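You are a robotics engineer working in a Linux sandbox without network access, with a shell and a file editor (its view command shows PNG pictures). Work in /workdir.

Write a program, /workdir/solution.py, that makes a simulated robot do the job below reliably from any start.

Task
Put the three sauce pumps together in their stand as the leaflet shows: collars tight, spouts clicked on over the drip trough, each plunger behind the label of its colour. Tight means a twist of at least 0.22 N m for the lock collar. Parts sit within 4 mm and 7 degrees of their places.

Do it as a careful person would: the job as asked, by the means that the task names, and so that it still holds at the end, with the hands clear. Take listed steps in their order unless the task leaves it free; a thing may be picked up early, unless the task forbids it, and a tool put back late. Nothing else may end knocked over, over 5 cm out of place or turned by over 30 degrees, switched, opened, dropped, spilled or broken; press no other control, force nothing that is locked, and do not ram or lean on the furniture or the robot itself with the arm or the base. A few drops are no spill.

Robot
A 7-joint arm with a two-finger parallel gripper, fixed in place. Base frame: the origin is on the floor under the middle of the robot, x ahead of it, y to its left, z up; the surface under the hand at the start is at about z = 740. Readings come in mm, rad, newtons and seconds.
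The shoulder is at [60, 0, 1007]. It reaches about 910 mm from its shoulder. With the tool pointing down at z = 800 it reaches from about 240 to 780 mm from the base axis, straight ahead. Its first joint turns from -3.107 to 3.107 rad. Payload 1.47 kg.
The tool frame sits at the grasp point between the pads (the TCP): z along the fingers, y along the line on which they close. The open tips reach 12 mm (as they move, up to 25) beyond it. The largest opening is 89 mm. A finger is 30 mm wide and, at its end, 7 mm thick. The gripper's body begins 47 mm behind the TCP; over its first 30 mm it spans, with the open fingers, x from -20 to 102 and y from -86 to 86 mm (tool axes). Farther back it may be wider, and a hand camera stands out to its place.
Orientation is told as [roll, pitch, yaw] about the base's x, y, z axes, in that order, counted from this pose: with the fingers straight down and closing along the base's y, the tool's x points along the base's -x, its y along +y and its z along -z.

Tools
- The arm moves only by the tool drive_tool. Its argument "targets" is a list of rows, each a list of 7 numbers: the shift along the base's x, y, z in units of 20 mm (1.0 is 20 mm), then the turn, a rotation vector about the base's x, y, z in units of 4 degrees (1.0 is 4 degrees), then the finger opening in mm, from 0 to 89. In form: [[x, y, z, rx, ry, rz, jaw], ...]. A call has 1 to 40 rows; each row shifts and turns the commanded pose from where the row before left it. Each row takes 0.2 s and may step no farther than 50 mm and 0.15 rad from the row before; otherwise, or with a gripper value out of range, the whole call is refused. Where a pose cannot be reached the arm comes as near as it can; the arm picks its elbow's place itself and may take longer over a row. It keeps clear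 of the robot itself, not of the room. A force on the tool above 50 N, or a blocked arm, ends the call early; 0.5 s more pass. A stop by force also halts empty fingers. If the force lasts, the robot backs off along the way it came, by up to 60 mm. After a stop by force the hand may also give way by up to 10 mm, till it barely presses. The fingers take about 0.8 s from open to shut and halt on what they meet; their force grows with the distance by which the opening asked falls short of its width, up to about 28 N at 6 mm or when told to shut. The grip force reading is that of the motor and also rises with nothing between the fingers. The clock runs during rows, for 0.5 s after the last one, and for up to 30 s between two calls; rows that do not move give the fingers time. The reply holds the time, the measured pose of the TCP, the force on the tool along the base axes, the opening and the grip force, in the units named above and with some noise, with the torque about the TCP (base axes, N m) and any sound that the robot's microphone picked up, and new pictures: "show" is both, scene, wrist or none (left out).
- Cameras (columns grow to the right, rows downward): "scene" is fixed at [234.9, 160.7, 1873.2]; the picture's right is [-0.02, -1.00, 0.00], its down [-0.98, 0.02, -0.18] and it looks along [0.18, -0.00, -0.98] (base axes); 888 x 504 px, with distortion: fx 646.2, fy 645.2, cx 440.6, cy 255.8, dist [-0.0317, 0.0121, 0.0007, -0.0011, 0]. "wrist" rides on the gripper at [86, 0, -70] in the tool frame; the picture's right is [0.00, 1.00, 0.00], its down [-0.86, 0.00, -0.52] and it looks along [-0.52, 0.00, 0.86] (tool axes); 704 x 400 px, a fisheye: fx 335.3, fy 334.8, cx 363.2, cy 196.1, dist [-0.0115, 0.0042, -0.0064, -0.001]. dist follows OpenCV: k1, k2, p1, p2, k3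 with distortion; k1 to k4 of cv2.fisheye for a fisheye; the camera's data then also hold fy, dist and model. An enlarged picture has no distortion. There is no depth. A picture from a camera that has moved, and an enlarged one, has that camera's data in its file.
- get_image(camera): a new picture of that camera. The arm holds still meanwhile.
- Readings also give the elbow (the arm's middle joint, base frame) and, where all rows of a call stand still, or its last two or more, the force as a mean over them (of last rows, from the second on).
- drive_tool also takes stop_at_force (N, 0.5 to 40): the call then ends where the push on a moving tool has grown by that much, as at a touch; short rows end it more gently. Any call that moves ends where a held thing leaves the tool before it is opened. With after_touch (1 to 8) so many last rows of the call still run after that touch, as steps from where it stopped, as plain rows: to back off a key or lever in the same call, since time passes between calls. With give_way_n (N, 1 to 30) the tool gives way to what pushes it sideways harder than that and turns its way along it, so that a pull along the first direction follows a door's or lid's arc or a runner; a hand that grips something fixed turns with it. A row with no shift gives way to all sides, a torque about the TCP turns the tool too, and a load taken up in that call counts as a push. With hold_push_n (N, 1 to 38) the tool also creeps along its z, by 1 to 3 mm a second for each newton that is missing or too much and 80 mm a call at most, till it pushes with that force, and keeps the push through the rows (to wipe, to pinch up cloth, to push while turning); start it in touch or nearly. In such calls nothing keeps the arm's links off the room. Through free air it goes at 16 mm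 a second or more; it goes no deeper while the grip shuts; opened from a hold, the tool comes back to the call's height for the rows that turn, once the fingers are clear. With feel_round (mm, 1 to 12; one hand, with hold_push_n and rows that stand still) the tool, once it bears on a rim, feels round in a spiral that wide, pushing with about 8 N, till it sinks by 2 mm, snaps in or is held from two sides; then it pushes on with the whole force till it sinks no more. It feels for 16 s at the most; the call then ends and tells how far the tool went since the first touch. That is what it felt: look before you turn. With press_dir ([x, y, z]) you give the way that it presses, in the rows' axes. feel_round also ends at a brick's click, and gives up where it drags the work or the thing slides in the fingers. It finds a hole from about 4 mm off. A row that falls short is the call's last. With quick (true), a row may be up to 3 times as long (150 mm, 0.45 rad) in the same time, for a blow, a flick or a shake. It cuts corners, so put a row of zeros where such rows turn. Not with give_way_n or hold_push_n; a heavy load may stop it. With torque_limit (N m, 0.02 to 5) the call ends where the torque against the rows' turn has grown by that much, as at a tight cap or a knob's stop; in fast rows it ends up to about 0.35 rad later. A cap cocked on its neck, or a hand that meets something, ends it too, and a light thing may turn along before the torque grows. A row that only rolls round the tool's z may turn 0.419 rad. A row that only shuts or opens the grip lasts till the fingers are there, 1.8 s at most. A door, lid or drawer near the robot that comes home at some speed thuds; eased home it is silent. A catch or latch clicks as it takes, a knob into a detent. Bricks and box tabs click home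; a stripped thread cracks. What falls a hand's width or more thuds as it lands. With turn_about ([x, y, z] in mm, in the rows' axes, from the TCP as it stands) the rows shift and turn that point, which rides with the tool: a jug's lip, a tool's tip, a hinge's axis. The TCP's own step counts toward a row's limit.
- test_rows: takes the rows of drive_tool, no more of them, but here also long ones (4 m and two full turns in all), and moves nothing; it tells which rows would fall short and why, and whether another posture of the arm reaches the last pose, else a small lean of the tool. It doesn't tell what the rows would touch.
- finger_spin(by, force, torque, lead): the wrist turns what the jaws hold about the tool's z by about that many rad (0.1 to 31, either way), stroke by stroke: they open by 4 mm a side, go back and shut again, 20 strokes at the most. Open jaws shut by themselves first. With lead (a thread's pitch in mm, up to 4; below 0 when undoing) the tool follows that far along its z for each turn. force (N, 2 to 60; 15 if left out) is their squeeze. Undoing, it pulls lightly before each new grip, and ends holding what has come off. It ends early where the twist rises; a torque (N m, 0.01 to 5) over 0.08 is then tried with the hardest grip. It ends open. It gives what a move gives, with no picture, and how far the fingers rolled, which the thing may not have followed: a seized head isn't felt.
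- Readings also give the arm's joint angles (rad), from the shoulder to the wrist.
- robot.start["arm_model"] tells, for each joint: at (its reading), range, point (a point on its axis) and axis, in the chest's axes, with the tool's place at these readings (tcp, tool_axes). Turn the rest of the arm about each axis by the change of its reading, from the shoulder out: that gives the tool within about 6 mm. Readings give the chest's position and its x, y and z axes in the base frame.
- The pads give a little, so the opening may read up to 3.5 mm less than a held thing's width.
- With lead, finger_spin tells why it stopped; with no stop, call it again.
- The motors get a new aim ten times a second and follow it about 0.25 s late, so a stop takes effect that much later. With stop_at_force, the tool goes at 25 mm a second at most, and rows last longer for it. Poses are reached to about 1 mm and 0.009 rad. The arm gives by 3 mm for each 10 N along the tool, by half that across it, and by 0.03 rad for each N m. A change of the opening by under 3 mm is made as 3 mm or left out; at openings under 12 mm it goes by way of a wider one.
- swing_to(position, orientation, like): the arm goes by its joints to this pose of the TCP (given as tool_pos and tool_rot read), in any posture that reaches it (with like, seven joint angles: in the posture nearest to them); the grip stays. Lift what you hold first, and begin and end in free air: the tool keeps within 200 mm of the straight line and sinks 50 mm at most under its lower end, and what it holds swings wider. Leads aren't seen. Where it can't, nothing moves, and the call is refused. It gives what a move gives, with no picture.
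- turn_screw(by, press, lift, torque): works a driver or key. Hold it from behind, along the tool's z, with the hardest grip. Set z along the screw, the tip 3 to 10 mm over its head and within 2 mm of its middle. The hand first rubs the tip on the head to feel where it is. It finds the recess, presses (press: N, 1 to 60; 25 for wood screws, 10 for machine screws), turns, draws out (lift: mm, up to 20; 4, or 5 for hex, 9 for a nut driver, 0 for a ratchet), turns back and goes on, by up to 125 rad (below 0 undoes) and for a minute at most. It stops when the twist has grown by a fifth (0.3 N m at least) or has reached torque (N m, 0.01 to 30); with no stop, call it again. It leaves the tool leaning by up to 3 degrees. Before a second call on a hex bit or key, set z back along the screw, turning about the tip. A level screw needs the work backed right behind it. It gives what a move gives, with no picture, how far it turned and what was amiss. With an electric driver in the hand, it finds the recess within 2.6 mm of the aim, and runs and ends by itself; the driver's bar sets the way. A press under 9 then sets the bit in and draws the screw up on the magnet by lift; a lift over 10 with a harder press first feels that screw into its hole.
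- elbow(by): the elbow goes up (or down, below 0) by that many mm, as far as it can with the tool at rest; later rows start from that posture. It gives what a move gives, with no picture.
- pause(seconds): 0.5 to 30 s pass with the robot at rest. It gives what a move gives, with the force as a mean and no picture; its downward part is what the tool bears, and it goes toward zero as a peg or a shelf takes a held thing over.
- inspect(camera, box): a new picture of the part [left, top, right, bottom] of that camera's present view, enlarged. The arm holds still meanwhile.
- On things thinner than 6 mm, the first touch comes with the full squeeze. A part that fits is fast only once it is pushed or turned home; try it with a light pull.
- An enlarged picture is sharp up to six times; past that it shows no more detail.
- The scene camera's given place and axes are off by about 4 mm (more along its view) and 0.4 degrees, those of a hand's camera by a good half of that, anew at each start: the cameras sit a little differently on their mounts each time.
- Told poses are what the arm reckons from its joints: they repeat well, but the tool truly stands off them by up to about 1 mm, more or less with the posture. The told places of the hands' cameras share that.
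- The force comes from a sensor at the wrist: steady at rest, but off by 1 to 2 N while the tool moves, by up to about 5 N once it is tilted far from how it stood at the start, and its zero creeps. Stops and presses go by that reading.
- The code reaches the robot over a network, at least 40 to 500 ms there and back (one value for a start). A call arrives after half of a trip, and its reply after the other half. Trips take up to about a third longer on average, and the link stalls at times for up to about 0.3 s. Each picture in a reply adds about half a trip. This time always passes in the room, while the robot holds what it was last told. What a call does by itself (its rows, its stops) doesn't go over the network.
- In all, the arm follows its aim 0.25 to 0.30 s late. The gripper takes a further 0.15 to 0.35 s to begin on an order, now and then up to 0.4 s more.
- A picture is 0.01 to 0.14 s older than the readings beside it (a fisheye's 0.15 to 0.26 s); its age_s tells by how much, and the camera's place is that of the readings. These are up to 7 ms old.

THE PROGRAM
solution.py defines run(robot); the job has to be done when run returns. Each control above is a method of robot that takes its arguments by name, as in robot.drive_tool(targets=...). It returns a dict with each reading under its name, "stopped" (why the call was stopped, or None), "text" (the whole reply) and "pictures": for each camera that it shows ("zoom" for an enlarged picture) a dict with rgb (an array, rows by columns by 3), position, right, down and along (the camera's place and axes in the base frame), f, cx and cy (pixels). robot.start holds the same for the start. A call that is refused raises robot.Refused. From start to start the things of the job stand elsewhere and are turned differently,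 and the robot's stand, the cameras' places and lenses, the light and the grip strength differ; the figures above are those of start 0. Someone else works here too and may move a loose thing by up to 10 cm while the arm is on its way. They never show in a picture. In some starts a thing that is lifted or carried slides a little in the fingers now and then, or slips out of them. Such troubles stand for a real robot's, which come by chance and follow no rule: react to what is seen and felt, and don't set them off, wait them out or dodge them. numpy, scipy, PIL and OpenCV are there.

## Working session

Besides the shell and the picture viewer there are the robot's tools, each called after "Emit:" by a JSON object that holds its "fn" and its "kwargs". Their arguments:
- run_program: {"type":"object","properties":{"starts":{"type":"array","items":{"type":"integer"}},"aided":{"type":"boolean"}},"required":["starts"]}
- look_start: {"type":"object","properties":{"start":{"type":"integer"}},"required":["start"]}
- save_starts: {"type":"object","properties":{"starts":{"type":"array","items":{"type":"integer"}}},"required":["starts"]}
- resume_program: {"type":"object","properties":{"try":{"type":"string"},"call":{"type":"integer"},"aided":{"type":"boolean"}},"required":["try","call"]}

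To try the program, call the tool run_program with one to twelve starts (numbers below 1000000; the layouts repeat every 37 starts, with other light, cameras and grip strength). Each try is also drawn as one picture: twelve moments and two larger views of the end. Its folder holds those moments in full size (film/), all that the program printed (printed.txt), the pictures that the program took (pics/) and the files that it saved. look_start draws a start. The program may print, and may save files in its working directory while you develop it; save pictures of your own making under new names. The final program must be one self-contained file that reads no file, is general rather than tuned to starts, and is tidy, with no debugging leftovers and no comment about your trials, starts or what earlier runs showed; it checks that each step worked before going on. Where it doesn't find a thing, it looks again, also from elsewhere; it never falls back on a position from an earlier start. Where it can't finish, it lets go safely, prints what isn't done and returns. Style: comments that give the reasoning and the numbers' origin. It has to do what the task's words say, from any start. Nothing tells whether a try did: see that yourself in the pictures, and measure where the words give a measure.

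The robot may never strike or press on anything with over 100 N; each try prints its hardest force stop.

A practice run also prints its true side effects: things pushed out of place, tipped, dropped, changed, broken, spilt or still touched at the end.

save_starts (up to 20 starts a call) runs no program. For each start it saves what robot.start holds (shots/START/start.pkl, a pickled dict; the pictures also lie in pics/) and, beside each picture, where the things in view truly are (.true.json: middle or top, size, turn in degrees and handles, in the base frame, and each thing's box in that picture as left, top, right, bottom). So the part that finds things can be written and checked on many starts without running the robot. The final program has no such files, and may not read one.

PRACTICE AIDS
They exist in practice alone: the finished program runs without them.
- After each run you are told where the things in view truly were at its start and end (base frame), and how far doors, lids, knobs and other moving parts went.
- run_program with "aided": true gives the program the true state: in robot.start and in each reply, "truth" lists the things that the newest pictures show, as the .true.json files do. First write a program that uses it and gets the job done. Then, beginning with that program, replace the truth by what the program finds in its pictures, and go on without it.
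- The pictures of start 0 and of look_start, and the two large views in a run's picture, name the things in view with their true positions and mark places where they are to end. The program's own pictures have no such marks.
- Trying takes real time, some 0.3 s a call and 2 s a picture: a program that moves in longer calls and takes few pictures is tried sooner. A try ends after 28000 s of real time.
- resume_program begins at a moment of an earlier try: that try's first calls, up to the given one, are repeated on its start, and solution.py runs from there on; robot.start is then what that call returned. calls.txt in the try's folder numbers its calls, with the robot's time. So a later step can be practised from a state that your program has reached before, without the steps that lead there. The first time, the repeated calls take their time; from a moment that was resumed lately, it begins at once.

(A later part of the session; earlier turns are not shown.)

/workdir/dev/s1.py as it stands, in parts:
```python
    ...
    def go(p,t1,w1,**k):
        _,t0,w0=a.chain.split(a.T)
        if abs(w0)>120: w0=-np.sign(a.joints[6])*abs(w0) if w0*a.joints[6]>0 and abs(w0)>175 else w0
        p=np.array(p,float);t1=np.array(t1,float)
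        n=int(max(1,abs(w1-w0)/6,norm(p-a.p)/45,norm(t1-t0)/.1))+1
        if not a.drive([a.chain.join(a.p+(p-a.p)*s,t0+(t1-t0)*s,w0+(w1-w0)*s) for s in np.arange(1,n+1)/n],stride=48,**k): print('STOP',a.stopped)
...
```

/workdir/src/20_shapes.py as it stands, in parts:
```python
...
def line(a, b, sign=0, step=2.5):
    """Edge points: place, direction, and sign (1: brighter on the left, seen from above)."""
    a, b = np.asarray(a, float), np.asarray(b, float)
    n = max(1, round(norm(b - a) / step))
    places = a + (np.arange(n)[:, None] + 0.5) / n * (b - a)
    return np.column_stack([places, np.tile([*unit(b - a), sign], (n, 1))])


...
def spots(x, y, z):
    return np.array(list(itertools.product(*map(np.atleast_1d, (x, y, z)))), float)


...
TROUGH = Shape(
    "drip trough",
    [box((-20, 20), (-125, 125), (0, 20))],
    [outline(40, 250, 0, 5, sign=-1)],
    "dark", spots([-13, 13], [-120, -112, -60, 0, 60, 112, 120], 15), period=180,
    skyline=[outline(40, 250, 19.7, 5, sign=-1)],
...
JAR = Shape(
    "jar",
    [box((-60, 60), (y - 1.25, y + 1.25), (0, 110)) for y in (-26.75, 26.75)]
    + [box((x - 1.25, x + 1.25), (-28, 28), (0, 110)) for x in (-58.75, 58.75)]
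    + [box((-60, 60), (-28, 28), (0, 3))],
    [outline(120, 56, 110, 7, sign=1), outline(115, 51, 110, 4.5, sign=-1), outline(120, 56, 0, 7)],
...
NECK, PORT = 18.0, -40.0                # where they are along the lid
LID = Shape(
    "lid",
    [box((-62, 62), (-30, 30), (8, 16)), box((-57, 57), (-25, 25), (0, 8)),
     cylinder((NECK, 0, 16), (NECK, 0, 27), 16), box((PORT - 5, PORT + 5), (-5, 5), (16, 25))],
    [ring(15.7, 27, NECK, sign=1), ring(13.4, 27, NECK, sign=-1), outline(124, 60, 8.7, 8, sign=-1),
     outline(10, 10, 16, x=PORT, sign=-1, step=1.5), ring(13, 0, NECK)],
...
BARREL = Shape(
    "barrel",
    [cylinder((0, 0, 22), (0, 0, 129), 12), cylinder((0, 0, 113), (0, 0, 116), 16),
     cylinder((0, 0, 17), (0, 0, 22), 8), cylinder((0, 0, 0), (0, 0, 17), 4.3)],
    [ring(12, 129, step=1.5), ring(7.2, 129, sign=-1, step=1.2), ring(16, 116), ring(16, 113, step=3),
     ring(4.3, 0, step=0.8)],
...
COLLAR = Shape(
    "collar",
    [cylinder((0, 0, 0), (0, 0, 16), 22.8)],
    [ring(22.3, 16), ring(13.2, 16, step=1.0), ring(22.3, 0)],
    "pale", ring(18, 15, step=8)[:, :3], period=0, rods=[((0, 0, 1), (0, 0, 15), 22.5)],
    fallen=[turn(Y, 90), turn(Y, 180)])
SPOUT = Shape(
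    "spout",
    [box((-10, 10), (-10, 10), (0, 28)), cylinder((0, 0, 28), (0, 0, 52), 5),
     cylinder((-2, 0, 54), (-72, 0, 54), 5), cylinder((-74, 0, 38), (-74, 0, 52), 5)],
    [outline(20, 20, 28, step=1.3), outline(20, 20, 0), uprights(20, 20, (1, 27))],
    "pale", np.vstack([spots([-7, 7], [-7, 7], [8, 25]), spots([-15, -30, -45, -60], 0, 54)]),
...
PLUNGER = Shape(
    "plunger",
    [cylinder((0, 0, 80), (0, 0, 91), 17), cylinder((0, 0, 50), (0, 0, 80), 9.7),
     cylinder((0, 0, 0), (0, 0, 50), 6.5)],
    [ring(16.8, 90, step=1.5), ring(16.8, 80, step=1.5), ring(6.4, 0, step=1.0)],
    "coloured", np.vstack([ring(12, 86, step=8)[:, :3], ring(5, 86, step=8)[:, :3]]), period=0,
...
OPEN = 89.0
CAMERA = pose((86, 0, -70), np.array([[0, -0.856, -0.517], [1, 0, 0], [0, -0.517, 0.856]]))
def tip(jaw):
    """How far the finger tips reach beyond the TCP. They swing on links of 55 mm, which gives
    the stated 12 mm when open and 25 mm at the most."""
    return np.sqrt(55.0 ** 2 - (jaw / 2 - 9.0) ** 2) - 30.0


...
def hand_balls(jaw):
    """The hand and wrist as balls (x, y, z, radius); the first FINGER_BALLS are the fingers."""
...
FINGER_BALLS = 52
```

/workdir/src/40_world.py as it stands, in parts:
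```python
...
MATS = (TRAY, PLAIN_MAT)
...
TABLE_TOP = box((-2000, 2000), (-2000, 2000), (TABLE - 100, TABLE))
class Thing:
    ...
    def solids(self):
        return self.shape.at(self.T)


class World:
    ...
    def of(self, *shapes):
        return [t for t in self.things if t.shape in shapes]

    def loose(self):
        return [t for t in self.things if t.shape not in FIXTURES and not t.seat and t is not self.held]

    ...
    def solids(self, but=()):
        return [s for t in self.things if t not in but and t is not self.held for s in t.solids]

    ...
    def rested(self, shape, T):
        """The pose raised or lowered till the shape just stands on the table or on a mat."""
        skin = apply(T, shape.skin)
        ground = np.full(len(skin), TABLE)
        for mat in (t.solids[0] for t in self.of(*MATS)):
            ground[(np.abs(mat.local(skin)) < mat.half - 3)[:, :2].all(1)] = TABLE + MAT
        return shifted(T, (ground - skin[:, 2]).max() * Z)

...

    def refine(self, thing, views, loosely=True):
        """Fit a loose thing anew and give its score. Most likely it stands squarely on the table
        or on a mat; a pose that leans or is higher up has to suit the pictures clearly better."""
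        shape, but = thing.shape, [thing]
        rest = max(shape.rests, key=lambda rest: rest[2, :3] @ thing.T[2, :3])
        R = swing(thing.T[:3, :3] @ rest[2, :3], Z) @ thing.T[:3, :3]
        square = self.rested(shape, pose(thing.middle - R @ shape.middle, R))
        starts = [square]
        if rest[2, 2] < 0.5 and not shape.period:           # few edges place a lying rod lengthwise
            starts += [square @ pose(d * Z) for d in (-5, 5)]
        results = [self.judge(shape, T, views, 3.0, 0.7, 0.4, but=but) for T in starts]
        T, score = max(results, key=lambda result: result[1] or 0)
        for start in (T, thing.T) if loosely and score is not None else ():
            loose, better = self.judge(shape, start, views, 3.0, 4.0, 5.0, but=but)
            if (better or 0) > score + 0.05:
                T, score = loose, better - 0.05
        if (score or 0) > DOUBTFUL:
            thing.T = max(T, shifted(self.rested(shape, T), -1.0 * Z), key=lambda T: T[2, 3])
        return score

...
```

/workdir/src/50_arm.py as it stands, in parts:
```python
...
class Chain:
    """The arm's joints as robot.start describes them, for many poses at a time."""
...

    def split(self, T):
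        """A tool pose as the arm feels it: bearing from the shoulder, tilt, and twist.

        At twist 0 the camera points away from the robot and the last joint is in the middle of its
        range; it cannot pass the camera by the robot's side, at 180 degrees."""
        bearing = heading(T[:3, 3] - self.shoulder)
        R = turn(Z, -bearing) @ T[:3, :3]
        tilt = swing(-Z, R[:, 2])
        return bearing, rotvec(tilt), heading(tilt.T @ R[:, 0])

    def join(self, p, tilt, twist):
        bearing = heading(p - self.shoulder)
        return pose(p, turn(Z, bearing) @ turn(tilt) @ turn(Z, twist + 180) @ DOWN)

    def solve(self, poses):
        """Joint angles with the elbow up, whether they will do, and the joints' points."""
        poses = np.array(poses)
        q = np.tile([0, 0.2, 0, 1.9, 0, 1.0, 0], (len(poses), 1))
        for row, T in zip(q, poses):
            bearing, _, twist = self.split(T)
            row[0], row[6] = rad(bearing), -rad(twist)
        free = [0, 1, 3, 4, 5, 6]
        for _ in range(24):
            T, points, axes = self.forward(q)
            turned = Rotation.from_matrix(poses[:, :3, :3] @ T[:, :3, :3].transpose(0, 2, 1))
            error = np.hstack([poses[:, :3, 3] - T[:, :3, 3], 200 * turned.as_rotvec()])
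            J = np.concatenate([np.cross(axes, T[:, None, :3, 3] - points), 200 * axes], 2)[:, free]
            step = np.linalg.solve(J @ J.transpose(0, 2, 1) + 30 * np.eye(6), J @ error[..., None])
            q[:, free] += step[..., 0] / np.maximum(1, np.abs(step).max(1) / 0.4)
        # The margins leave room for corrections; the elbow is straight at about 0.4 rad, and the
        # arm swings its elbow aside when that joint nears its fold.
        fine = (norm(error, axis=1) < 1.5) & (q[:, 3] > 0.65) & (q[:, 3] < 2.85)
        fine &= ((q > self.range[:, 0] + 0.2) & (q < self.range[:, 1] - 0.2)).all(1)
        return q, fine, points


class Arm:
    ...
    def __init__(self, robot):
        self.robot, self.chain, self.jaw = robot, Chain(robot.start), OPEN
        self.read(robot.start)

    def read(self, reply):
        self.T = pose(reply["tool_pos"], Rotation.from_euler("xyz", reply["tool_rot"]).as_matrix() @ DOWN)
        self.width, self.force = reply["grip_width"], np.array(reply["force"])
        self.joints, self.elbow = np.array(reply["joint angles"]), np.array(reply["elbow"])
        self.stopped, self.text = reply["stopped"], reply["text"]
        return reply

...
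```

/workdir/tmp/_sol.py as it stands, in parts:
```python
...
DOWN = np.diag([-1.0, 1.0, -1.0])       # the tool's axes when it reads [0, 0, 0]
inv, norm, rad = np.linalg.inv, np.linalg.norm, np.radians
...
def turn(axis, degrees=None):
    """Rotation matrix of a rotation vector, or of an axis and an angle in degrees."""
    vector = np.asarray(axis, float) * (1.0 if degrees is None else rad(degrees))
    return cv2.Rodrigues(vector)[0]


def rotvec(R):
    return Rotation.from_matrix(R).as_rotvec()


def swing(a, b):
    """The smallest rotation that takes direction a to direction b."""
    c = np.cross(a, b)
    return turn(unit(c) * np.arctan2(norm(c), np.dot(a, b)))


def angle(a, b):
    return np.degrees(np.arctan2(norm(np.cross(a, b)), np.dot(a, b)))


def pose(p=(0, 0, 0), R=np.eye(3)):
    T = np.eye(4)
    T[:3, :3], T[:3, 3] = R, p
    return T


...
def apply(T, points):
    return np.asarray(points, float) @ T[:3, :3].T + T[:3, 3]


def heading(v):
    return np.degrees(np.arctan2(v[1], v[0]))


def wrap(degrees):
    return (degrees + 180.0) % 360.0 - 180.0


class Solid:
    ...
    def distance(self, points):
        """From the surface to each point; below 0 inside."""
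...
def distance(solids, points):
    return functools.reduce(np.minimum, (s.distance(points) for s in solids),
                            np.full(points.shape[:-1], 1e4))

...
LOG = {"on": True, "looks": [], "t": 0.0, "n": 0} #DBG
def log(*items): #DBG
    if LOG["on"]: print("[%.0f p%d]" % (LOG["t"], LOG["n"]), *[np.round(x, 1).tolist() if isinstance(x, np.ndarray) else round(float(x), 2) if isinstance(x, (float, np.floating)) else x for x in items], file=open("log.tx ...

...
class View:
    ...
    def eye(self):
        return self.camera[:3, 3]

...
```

```bash
cd /workdir; python3 - <<'E'
p='src/40_world.py'; s=open(p).read()
s=s.replace('''            if (better or 0) > score + 0.05:
                T, score = loose, better - 0.05
''','''            props = self.solids(but + self.of(*MATS))
            borne = (loose[2, 3] < self.rested(shape, loose)[2, 3] + 2.5
                     or distance(props, apply(loose, shape.skin)).min() < 2.5)
            if borne and (better or 0) > score + 0.05:
                T, score = loose, better - 0.05
''')
s=s.replace('''        or on a mat; a pose that leans or is higher up has to suit the pictures clearly better."""''','''        or on a mat; any other pose has to be borne by something and suit the pictures better."""''')
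s=s.replace("def refine(self, thing, views, loosely=True):","def refine(self, thing, views):").replace("if loosely and score is not None else ()","if score is not None else ()")
open(p,'w').write(s)

p='src/50_arm.py'; s=open(p).read()
old=s[s.index("    def split(self, T):"):s.index("        free = [0, 1, 3, 4, 5, 6]")]
new='''    def split(self, T):
        """Tool poses as the arm feels them: distance and bearing from the shoulder, and twist.

        At twist 0 the camera points away from the robot and the last joint is in the middle of its
        range; it cannot pass the camera by the robot's side, at 180 degrees."""
        out, M = T[..., :2, 3] - self.shoulder[:2], T[..., :3, :3] @ DOWN
        bearing = heading(out.T)
        yaw = heading([M[..., 0, 0] + M[..., 1, 1], M[..., 1, 0] - M[..., 0, 1]])
        return norm(out, axis=-1), bearing, wrap(yaw + 180 - bearing)

    def join(self, radius, bearing, z, twist=0.0, tilt=(0, 0, 0)):
        """The pose with these; the tilt is a rotation vector in axes that turn with the bearing."""
        R = turn(Z, bearing)
        return pose(R @ (radius, 0, z) + self.shoulder * [1, 1, 0],
                    R @ turn(tilt) @ turn(Z, twist + 180) @ DOWN)

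    def solve(self, poses):
        """Joint angles with the elbow up, whether they will do, and the joints' points."""
        poses = np.array(poses)
        q = np.tile([0, 0.2, 0, 1.9, 0, 1.0, 0], (len(poses), 1))
        _, bearing, twist = self.split(poses)
        q[:, 0], q[:, 6] = rad(bearing), -rad(twist)
'''
s=s.replace(old,new)
old=s[s.index("        # The margins leave room"):s.index("        return q, fine, points")]
new='''        # The margins leave room for corrections. The elbow is straight at about 0.4 rad and swings
        # aside near its fold, and the wrist whirls round where it is straight, at 0 rad.
        fine = (norm(error, axis=1) < 1.5) & (q[:, 3] > 0.65) & (q[:, 3] < 2.85) & (q[:, 5] > 0.2)
        fine &= ((q > self.range[:, 0] + 0.15) & (q < self.range[:, 1] - 0.15)).all(1)
'''
s=s.replace(old,new)
s=s.replace('''        self.stopped, self.text = reply["stopped"], reply["text"]
''','''        self.stopped = reply["stopped"]
        self.heard += " ".join(line for line in reply["text"].split("\\n") if line.startswith("heard"))
        LOG["t"] = reply["t"] #DBG
        if self.stopped or "heard" in reply["text"]: log("  arm", self.p, self.width, self.force, (self.stopped or "")[:70], [x for x in reply["text"].split("\\n") if "heard" in x]) #DBG
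''')
s=s.replace('''        self.robot, self.chain, self.jaw = robot, Chain(robot.start), OPEN
''','''        self.robot, self.chain = robot, Chain(robot.start)
        self.jaw, self.heard = OPEN, ""
''')
open(p,'w').write(s)
E
cat > src/55_plan.py <<'E'


# ---------------------------------------------------------------------------------------------
# Planning: how to hold a part, and which way to go.
# ---------------------------------------------------------------------------------------------

PAD = 15.0          # half of a finger's width
BACK = 50.0         # the fingers come and go along their own direction over this distance
HIGH = 80.0         # the first look at a part is from this much higher still
GAPS = (7.0, 3.5)   # between an open finger and the part, with room and without


class Grip:
    """The tool's pose in a part's frame, the part's width there, and how poor a hold it is."""

    def __init__(self, G, width, cost=0.0):
        self.G, self.width, self.cost = G, width, cost

    def jaw(self, gap):
        return min(self.width + 2 * gap, OPEN)


def clearances(solids, balls):
    """For each solid, the room that it leaves to each set of balls (x, y, z, radius)."""
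    centres = balls[..., :3].reshape(-1, 3)
    low, high = centres.min(0), centres.max(0)
    room = [np.full(balls.shape[:-2], 1e3)]
    for s in solids:
        size = np.abs(s.T[:3, :3]) @ s.half + 75
        if (s.T[:3, 3] + size > low).all() and (s.T[:3, 3] - size < high).all():
            room.append((s.distance(balls[..., :3]) - balls[..., 3]).min(-1))
    return np.array(room)


def carried(poses, balls):
    """The balls, given in the tool frame, at each of these tool poses."""
    centres = balls[:, :3] @ poses[..., :3, :3].swapaxes(-1, -2) + poses[..., None, :3, 3]
    return np.concatenate([centres, np.broadcast_to(balls[:, 3:], centres.shape[:-1] + (1,))], -1)


def grips(shape, width, zone, floor, places, tilts, frame=np.eye(4), cost=0.0):
    """Grips that close along the y of `frame`. The pads can bear on the zone (x from, to; z from,
    to), and their lowest corner is at z = floor; their ends are tried at each x of `places` and
    each tilt about y. The part's symmetry gives the rest."""
    zone = spots(np.arange(zone[0], zone[1] + 0.1, 2), 0, np.arange(zone[2], zone[3] + 0.1))
    own, middle = shape.solids, apply(inv(frame), shape.middle)
    for x, tilt in itertools.product(places, sorted({*tilts, *np.negative(tilts)})):
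        R = turn(Y, tilt)
        end = np.array([x, 0, floor + PAD * abs(R[2, 0])])
        across, _, behind = ((zone - end) @ R).T
        depth = np.minimum(np.minimum(PAD - np.abs(across), behind), 38 - behind)
        touched = zone[depth > 1]
        # Without 6 mm of contact the part would swing round between the pads.
        if depth.max() < 3.5 or norm(np.ptp(touched, axis=0)) < 4:
            continue
        poor = cost + 5 / min(depth.max(), 10) + abs(touched[:, 0].mean() - middle[0]) / 40
        for flip in (0, 180) if shape.period == 360 else (0,):
            G = frame @ pose(end + tip(width) * R[:, 2], R @ turn(Z, flip) @ DOWN)
            way = np.array([G @ pose(-d * Z) for d in (0, 12, 24, 36)])
            shut = clearances(own, carried(G, hand_balls(width + 0.2)))
            if min(shut.min(), clearances(own, carried(way, hand_balls(width + 7))).min()) > 0:
                yield Grip(G, width, poor)


def about(x, degrees):
    return pose((x, 0, 0), turn(Z, degrees))


# The floors keep the fingers off what the part stands on, before and after it is put in. The
# costlier grips are for parts that stand far off, hemmed in, or have fallen over.
GRIPS = {
    TROUGH: [*grips(TROUGH, 40, (-120, 120, 1, 19), 5, (-60, -30, 0, 30, 60), (0, 15, 30), about(0, 90))],
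    JAR: [*grips(JAR, 56, (-53, 53, 0, 110), 84, (-40, -20, 0, 20, 40), (0, 15, 30, 45)),
          *grips(JAR, 56, (-53, 53, 0, 110), 92, (-40, -20, 0, 20, 40), (15, 30, 45, 60), cost=0.5),
          *grips(JAR, 2.5, (-20, 20, 0, 110), 88, (-4, 0, 4), (0, 15, 30, 45), about(58.75, 90), 3.0),
          *grips(JAR, 2.5, (-20, 20, 0, 110), 88, (-4, 0, 4), (0, 15, 30, 45), about(58.75, -90), 3.0)],
    LID: [*grips(LID, 60, (-54, 54, 8, 16), 4.5, (-30, -15, 0, 15, 30), (0, 15, 30, 45)),
          *(g for a in range(0, 180, 30)
            for g in grips(LID, 32, (0, 0, 16, 27), 18, (-10, 0, 10), (0, 15, 30), about(NECK, a), 3.0))],
    BARREL: [*grips(BARREL, 24, (0, 0, 117, 129), 118, (-10, -5, 0, 5, 10), (0, 15, 30, 45, 60, 75)),
             *grips(BARREL, 24, (0, 0, 22, 112), 60, (-8, 8), (60, 75, 90, 105, 120, 135), cost=2.0)],
    COLLAR: [*grips(COLLAR, 45.6, (0, 0, 0, 16), 4, (-10, -5, 0, 5, 10), (0, 15, 30, 45, 60))],
    SPOUT: [*grips(SPOUT, 20, (-10, 10, 0, 28), 7, (-8, 0, 8), (0, 15, 30, 45)),
            *grips(SPOUT, 20, (-10, 10, 0, 28), 7, (-6, 0, 6), (30, 45, 60), about(0, 90), 1.5)],
    PLUNGER: [*grips(PLUNGER, 34, (0, 0, 80, 89), 75, (-8, 0, 8), (0, 15, 30, 45)),
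              *grips(PLUNGER, 34, (0, 0, 80, 89), 66, (-8, -4, 0, 4, 8), (45, 60, 75), cost=1.0),
              *grips(PLUNGER, 13, (0, 0, 0, 50), 15, (-5, 5), (75, 90, 105, 120), cost=4.0)],
}


class Stances:
    """The tool poses in which each grip can take a part from pose T, or leave it there."""

    def __init__(self, chain, shape, T, solids, grips=None):
        self.grips, self.solids, self.found = grips or GRIPS[shape], solids + [TABLE_TOP], {}
        self.tools = (T @ shape.likes) @ np.array([g.G for g in self.grips])[:, None]
        self.costs = np.full(self.tools.shape[:2], np.inf)
        down = self.tools[..., 2, 2] < -0.25
        if down.any():
            tools = self.tools[down]
            q, fine, _ = chain.solve(np.vstack([tools, tools @ pose(-BACK * Z) + pose(HIGH * Z) - pose()]))
            q, fine = q[:len(tools)], fine[:len(tools)] & fine[len(tools):]
            lean, view = (np.degrees(np.arccos(np.clip(-tools[:, 2, :3] @ v, -1, 1)))
                          for v in (Z, CAMERA[:3, 2]))
            # Best is a hand that points down, with its camera looking down and its joints mid-range.
            cost = (lean / 30) ** 2 + 0.5 * (view / 45) ** 2 + (q[:, 6] / 2.2) ** 2
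            cost += np.maximum(0, np.abs(q[:, 3] - 1.8) - 0.7) * 3 + np.maximum(0, 0.5 - q[:, 5]) * 4
            self.costs[down] = np.where(fine, cost, np.inf)

    def prefer(self, T):
        """Make the present direction of the hand a little cheaper, so that a plan is kept."""
        cos = (np.einsum("...ij,ij", self.tools[..., :3, :3], T[:3, :3]) - 1) / 2
        self.costs -= 0.6 * (cos > np.cos(rad(10)))

    def best(self, k):
        """For grip k: (cost, tool pose, opening) of its best stance that leaves the hand room."""
        if k not in self.found:
            grip, usable = self.grips[k], np.isfinite(self.costs[k])
            tools, self.found[k] = self.tools[k, usable], (np.inf, None, None)
            ups = np.array([pose(d * Z) - pose() for d in (0, 12, 25, 50, 80)])
            backs = tools[:, None] @ np.array([pose(-d * Z) for d in (0, 20, BACK)])
            for gap in GAPS if usable.any() else ():
                ways = (np.hstack([backs, backs[:, -1:] + ups[3:]]), tools[:, None] + ups)
                balls = np.hstack([carried(way, hand_balls(jaw))
                                   for way, jaw in zip(ways, (grip.jaw(gap), grip.width))])
                # The fingers' place and size are well known; the rest of the hand needs more room.
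                balls[..., FINGER_BALLS:, 3] += 3.5
                room = clearances(self.solids, balls.reshape(len(tools), -1, 4))
                costs = self.costs[k, usable] + (np.maximum(0, 8 - room) ** 2).sum(0) / 25
                costs = np.where(room.min(0) > 1.2, costs + (GAPS[0] - gap) / 3, np.inf)
                if costs.min() < self.found[k][0]:
                    self.found[k] = costs.min(), tools[costs.argmin()], grip.jaw(gap)
        return self.found[k]


class Plan:
    """The cheapest grip that suits both the stances for taking a part and those for leaving it."""

    def __init__(self, takes, leaves, limit=np.inf):
        self.cost, self.grip = np.inf, None
        least = takes.costs.min(1) + leaves.costs.min(1) + [g.cost for g in takes.grips]
        for k in np.argsort(least):
            if least[k] >= min(self.cost, limit):
                break
            taking, take, jaw = takes.best(k)
            cost = taking + takes.grips[k].cost + (leaves.best(k)[0] if take is not None else 0)
            if cost < self.cost:
                self.cost, self.grip, self.take, self.jaw = cost, takes.grips[k], take, jaw
                _, self.leave, self.release = leaves.best(k)


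def route(arm, goal, balls, solids, floor):
    """Tool poses from over the present one to over the goal, in an arc about the robot. It is high
    enough to leave the balls (the hand and its load) 18 mm of room and, on the way, above `floor`.
    """
    chain, ends = arm.chain, np.array([arm.T, goal])
    radius, bearing, twist = chain.split(ends)
    twist[0] += 360 * round((-np.degrees(arm.joints[6]) - twist[0]) / 360)
    # A tilt that stays the same for the tool, not for the arm, keeps a load upright as it turns.
    leans = [rotvec(swing(-Z, turn(Z, -b - w) @ T[:3, 2])) for T, b, w in zip(ends, bearing, twist)]
    tilts = [turn(Z, w) @ lean for w, lean in zip(twist, leans)]
    best = None
    for detour, upright in itertools.product((False, True), (True, False)):
        # On the detour the hand turns only at 450 mm from the shoulder, where it turns most freely.
        stops = np.array([radius[0], 450, 450, radius[1]]) if detour else np.linspace(*radius, 4)
        length = np.hypot(rad(np.ptp(bearing)) * stops.max(), 3 * np.abs(np.diff(stops)).max())
        spin = np.ptp(twist) + np.ptp(bearing) + np.degrees(norm(leans[1] - leans[0]))
        s = np.linspace(0, 1, 2 * int(max(length / 32, spin / 7 * (1 + 2 * detour), 1)) + 3)
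        poses = []
        for here, done in zip(s, np.clip(3 * s - 1, 0, 1) if detour else s):
            mix = np.array([1 - done, done])
            tilt = turn(Z, mix @ twist) @ (mix @ leans) if upright else mix @ tilts
            z, b = np.array([1 - here, here]) @ np.column_stack([ends[:, 2, 3], bearing])
            poses.append(chain.join(np.interp(3 * here, range(4), stops), b, z, mix @ twist, tilt))
        poses = np.array(poses)
        away = norm(poses[:, None, :2, 3] - ends[:, :2, 3], axis=-1).min(1) > 30
        for _ in range(60):
            placed = carried(poses, balls)
            low = clearances(solids, placed).min(0) < 18
            low |= away & ((placed[..., 2] - placed[..., 3]).min(1) < floor)
            if not low.any():
                break
            # The rows cut corners, so the neighbours go up too; and the way has no dips.
            z = poses[:, 2, 3]
            for i in np.flatnonzero(low):
                near = np.abs(np.arange(len(s)) - i)
                z = np.maximum(z, poses[i, 2, 3] + 8 - 25 * np.maximum(near - 2, 0))
            poses[:, 2, 3] = np.minimum(np.maximum.accumulate(z), np.maximum.accumulate(z[::-1])[::-1])
        q, fine, _ = chain.solve(poses)
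        faults = (~fine).sum() + (np.abs(np.diff(q, axis=0)).max(1) > 0.3).sum()
        if best is None or faults < best[0]:
            best = faults, poses[::2]
        if not faults:
            break
    if best[0]: log("  route faults", best[0], len(best[1])) #DBG
    return best[1]
E
cat > tmp/p1.py <<'E'
from lib import *
import time
t=time.time()
print({k.name:len(v) for k,v in GRIPS.items()})
for sh in GRIPS:
    print(sh.name,[(round(angle(-Z,g.G[:3,2])),round(g.cost,1)) for g in GRIPS[sh]][:70])
E
time python3 tmp/p1.py
```

```text
{'drip trough': 25, 'jar': 100, 'lid': 178, 'barrel': 37, 'collar': 25, 'spout': 58, 'plunger': 41}
drip trough [(30, np.float64(2.2)), (15, np.float64(2.1)), (0, np.float64(2.0)), (15, np.float64(1.9)), (30, np.float64(1.8)), (30, np.float64(1.5)), (15, np.float64(1.3)), (0, np.float64(1.2)), (15, np.float64(1.2)), (30, np.float64(1.1)), (30, np.float64(0.7)), (15, np.float64(0.6)), (0, np.float64(0.5)), (15, np.float64(0.6)), (30, np.float64(0.7)), (30, np.float64(1.1)), (15, np.float64(1.2)), (0, np.float64(1.2)), (15, np.float64(1.3)), (30, np.float64(1.5)), (30, np.float64(1.8)), (15, np.float64(1.9)), (0, np.float64(2.0)), (15, np.float64(2.1)), (30, np.float64(2.2))]
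jar [(45, np.float64(1.6)), (30, np.float64(1.6)), (15, np.float64(1.6)), (0, np.float64(1.5)), (15, np.float64(1.4)), (30, np.float64(1.3)), (45, np.float64(1.2)), (45, np.float64(1.3)), (30, np.float64(1.2)), (15, np.float64(1.1)), (0, np.float64(1.0)), (15, np.float64(0.9)), (30, np.float64(0.8)), (45, np.float64(0.7)), (45, np.float64(0.8)), (30, np.float64(0.7)), (15, np.float64(0.6)), (0, np.float64(0.5)), (15, np.float64(0.6)), (30, np.float64(0.7)), (45, np.float64(0.8)), (45, np.float64(0.7)), (30, np.float64(0.8)), (15, np.float64(0.9)), (0, np.float64(1.0)), (15, np.float64(1.1)), (30, np.float64(1.2)), (45, np.float64(1.3)), (45, np.float64(1.2)), (30, np.float64(1.3)), (15, np.float64(1.4)), (0, np.float64(1.5)), (15, np.float64(1.6)), (30, np.float64(1.6)), (45, np.float64(1.6)), (60, np.float64(2.2)), (45, np.float64(2.2)), (30, np.float64(2.1)), (15, np.float64(2.1)), (15, np.float64(1.9)), (30, np.float64(1.8)), (45, np.float64(1.7)), (60, np.float64(1.6)), (60, np.float64(1.9)), (45, np.float64(1.8)), (30, np.float64(1.7)), (15, np.float64(1.6)), (15, np.float64(1.4)), (30, np.float64(1.3)), (45, np.float64(1.2)), (60, np.float64(1.1)), (60, np.float64(1.4)), (45, np.float64(1.3)), (30, np.float64(1.2)), (15, np.float64(1.1)), (15, np.float64(1.1)), (30, np.float64(1.2)), (45, np.float64(1.3)), (60, np.float64(1.4)), (60, np.float64(1.1)), (45, np.float64(1.2)), (30, np.float64(1.3)), (15, np.float64(1.4)), (15, np.float64(1.6)), (30, np.float64(1.7)), (45, np.float64(1.8)), (60, np.float64(1.9)), (45, np.float64(1.7)), (30, np.float64(1.8)), (15, np.float64(1.9))]
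lid [(45, np.float64(1.7)), (45, np.float64(1.7)), (30, np.float64(1.6)), (30, np.float64(1.6)), (15, np.float64(1.4)), (15, np.float64(1.4)), (0, np.float64(1.2)), (0, np.float64(1.2)), (15, np.float64(1.2)), (15, np.float64(1.2)), (30, np.float64(1.1)), (30, np.float64(1.1)), (45, np.float64(1.1)), (45, np.float64(1.1)), (45, np.float64(1.3)), (45, np.float64(1.3)), (30, np.float64(1.2)), (30, np.float64(1.2)), (15, np.float64(1.0)), (15, np.float64(1.0)), (0, np.float64(0.9)), (0, np.float64(0.9)), (15, np.float64(0.8)), (15, np.float64(0.8)), (30, np.float64(0.8)), (30, np.float64(0.8)), (45, np.float64(0.8)), (45, np.float64(0.8)), (45, np.float64(0.9)), (45, np.float64(0.9)), (30, np.float64(0.8)), (30, np.float64(0.8)), (15, np.float64(0.6)), (15, np.float64(0.6)), (0, np.float64(0.5)), (0, np.float64(0.5)), (15, np.float64(0.6)), (15, np.float64(0.6)), (30, np.float64(0.8)), (30, np.float64(0.8)), (45, np.float64(0.9)), (45, np.float64(0.9)), (45, np.float64(0.8)), (45, np.float64(0.8)), (30, np.float64(0.8)), (30, np.float64(0.8)), (15, np.float64(0.8)), (15, np.float64(0.8)), (0, np.float64(0.9)), (0, np.float64(0.9)), (15, np.float64(1.0)), (15, np.float64(1.0)), (30, np.float64(1.2)), (30, np.float64(1.2)), (45, np.float64(1.3)), (45, np.float64(1.3)), (45, np.float64(1.1)), (45, np.float64(1.1)), (30, np.float64(1.1)), (30, np.float64(1.1)), (15, np.float64(1.2)), (15, np.float64(1.2)), (0, np.float64(1.2)), (0, np.float64(1.2)), (15, np.float64(1.4)), (15, np.float64(1.4)), (30, np.float64(1.6)), (30, np.float64(1.6)), (45, np.float64(1.7)), (45, np.float64(1.7))]
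barrel [(0, np.float64(1.0)), (15, np.float64(0.7)), (30, np.float64(0.6)), (45, np.float64(0.7)), (60, np.float64(0.7)), (75, np.float64(0.6)), (15, np.float64(0.9)), (0, np.float64(0.5)), (15, np.float64(0.6)), (30, np.float64(0.9)), (75, np.float64(1.3)), (15, np.float64(0.7)), (0, np.float64(0.5)), (15, np.float64(0.7)), (75, np.float64(1.3)), (30, np.float64(0.9)), (15, np.float64(0.6)), (0, np.float64(0.5)), (15, np.float64(0.9)), (75, np.float64(0.6)), (60, np.float64(0.7)), (45, np.float64(0.7)), (30, np.float64(0.6)), (15, np.float64(0.7)), (0, np.float64(1.0)), (60, np.float64(2.5)), (75, np.float64(2.5)), (90, np.float64(2.6)), (105, np.float64(2.5)), (120, np.float64(2.5)), (135, np.float64(2.5)), (135, np.float64(2.5)), (120, np.float64(2.5)), (105, np.float64(2.5)), (90, np.float64(2.6)), (75, np.float64(2.5)), (60, np.float64(2.5))]
collar [(0, np.float64(1.0)), (15, np.float64(0.7)), (30, np.float64(0.6)), (45, np.float64(0.6)), (60, np.float64(0.6)), (15, np.float64(0.8)), (0, np.float64(0.5)), (15, np.float64(0.5)), (30, np.float64(0.8)), (45, np.float64(1.1)), (60, np.float64(1.3)), (15, np.float64(0.6)), (0, np.float64(0.5)), (15, np.float64(0.6)), (60, np.float64(1.3)), (45, np.float64(1.1)), (30, np.float64(0.8)), (15, np.float64(0.5)), (0, np.float64(0.5)), (15, np.float64(0.8)), (60, np.float64(0.6)), (45, np.float64(0.6)), (30, np.float64(0.6)), (15, np.float64(0.7)), (0, np.float64(1.0))]
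spout [(15, np.float64(1.3)), (15, np.float64(1.3)), (0, np.float64(1.3)), (0, np.float64(1.3)), (15, np.float64(1.3)), (15, np.float64(1.3)), (30, np.float64(1.4)), (30, np.float64(1.4)), (45, np.float64(1.4)), (45, np.float64(1.4)), (15, np.float64(1.3)), (15, np.float64(1.3)), (0, np.float64(1.4)), (0, np.float64(1.4)), (15, np.float64(1.4)), (15, np.float64(1.4)), (30, np.float64(1.4)), (30, np.float64(1.4)), (45, np.float64(1.5)), (45, np.float64(1.5)), (15, np.float64(1.4)), (15, np.float64(1.4)), (0, np.float64(1.4)), (0, np.float64(1.4)), (15, np.float64(1.5)), (15, np.float64(1.5)), (30, np.float64(1.5)), (30, np.float64(1.5)), (45, np.float64(1.6)), (45, np.float64(1.6)), (60, np.float64(2.4)), (60, np.float64(2.4)), (45, np.float64(2.2)), (45, np.float64(2.2)), (30, np.float64(2.1)), (30, np.float64(2.1)), (45, np.float64(2.0)), (45, np.float64(2.0)), (60, np.float64(2.1)), (60, np.float64(2.1)), (60, np.float64(2.1)), (60, np.float64(2.1)), (45, np.float64(2.1)), (45, np.float64(2.1)), (45, np.float64(2.1)), (45, np.float64(2.1)), (60, np.float64(2.1)), (60, np.float64(2.1)), (60, np.float64(2.1)), (60, np.float64(2.1)), (45, np.float64(2.0)), (45, np.float64(2.0)), (30, np.float64(2.1)), (30, np.float64(2.1)), (45, np.float64(2.2)), (45, np.float64(2.2)), (60, np.float64(2.4)), (60, np.float64(2.4))]
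plunger [(15, np.float64(1.0)), (0, np.float64(0.7)), (15, np.float64(0.5)), (30, np.float64(0.5)), (45, np.float64(0.6)), (30, np.float64(0.9)), (15, np.float64(0.5)), (0, np.float64(0.5)), (15, np.float64(0.5)), (30, np.float64(0.9)), (45, np.float64(0.6)), (30, np.float64(0.5)), (15, np.float64(0.5)), (0, np.float64(0.7)), (15, np.float64(1.0)), (45, np.float64(1.5)), (60, np.float64(1.5)), (75, np.float64(1.5)), (45, np.float64(2.1)), (45, np.float64(1.5)), (60, np.float64(1.6)), (75, np.float64(1.8)), (60, np.float64(2.0)), (45, np.float64(1.7)), (45, np.float64(1.7)), (60, np.float64(2.0)), (75, np.float64(1.8)), (60, np.float64(1.6)), (45, np.float64(1.5)), (45, np.float64(2.1)), (75, np.float64(1.5)), (60, np.float64(1.5)), (45, np.float64(1.5)), (75, np.float64(4.7)), (90, np.float64(5.0)), (105, np.float64(4.7)), (120, np.float64(4.6)), (120, np.float64(4.6)), (105, np.float64(4.7)), (90, np.float64(5.0)), (75, np.float64(4.7))]
real	0m0.722s
user	0m0.828s
sys	0m0.053s
```

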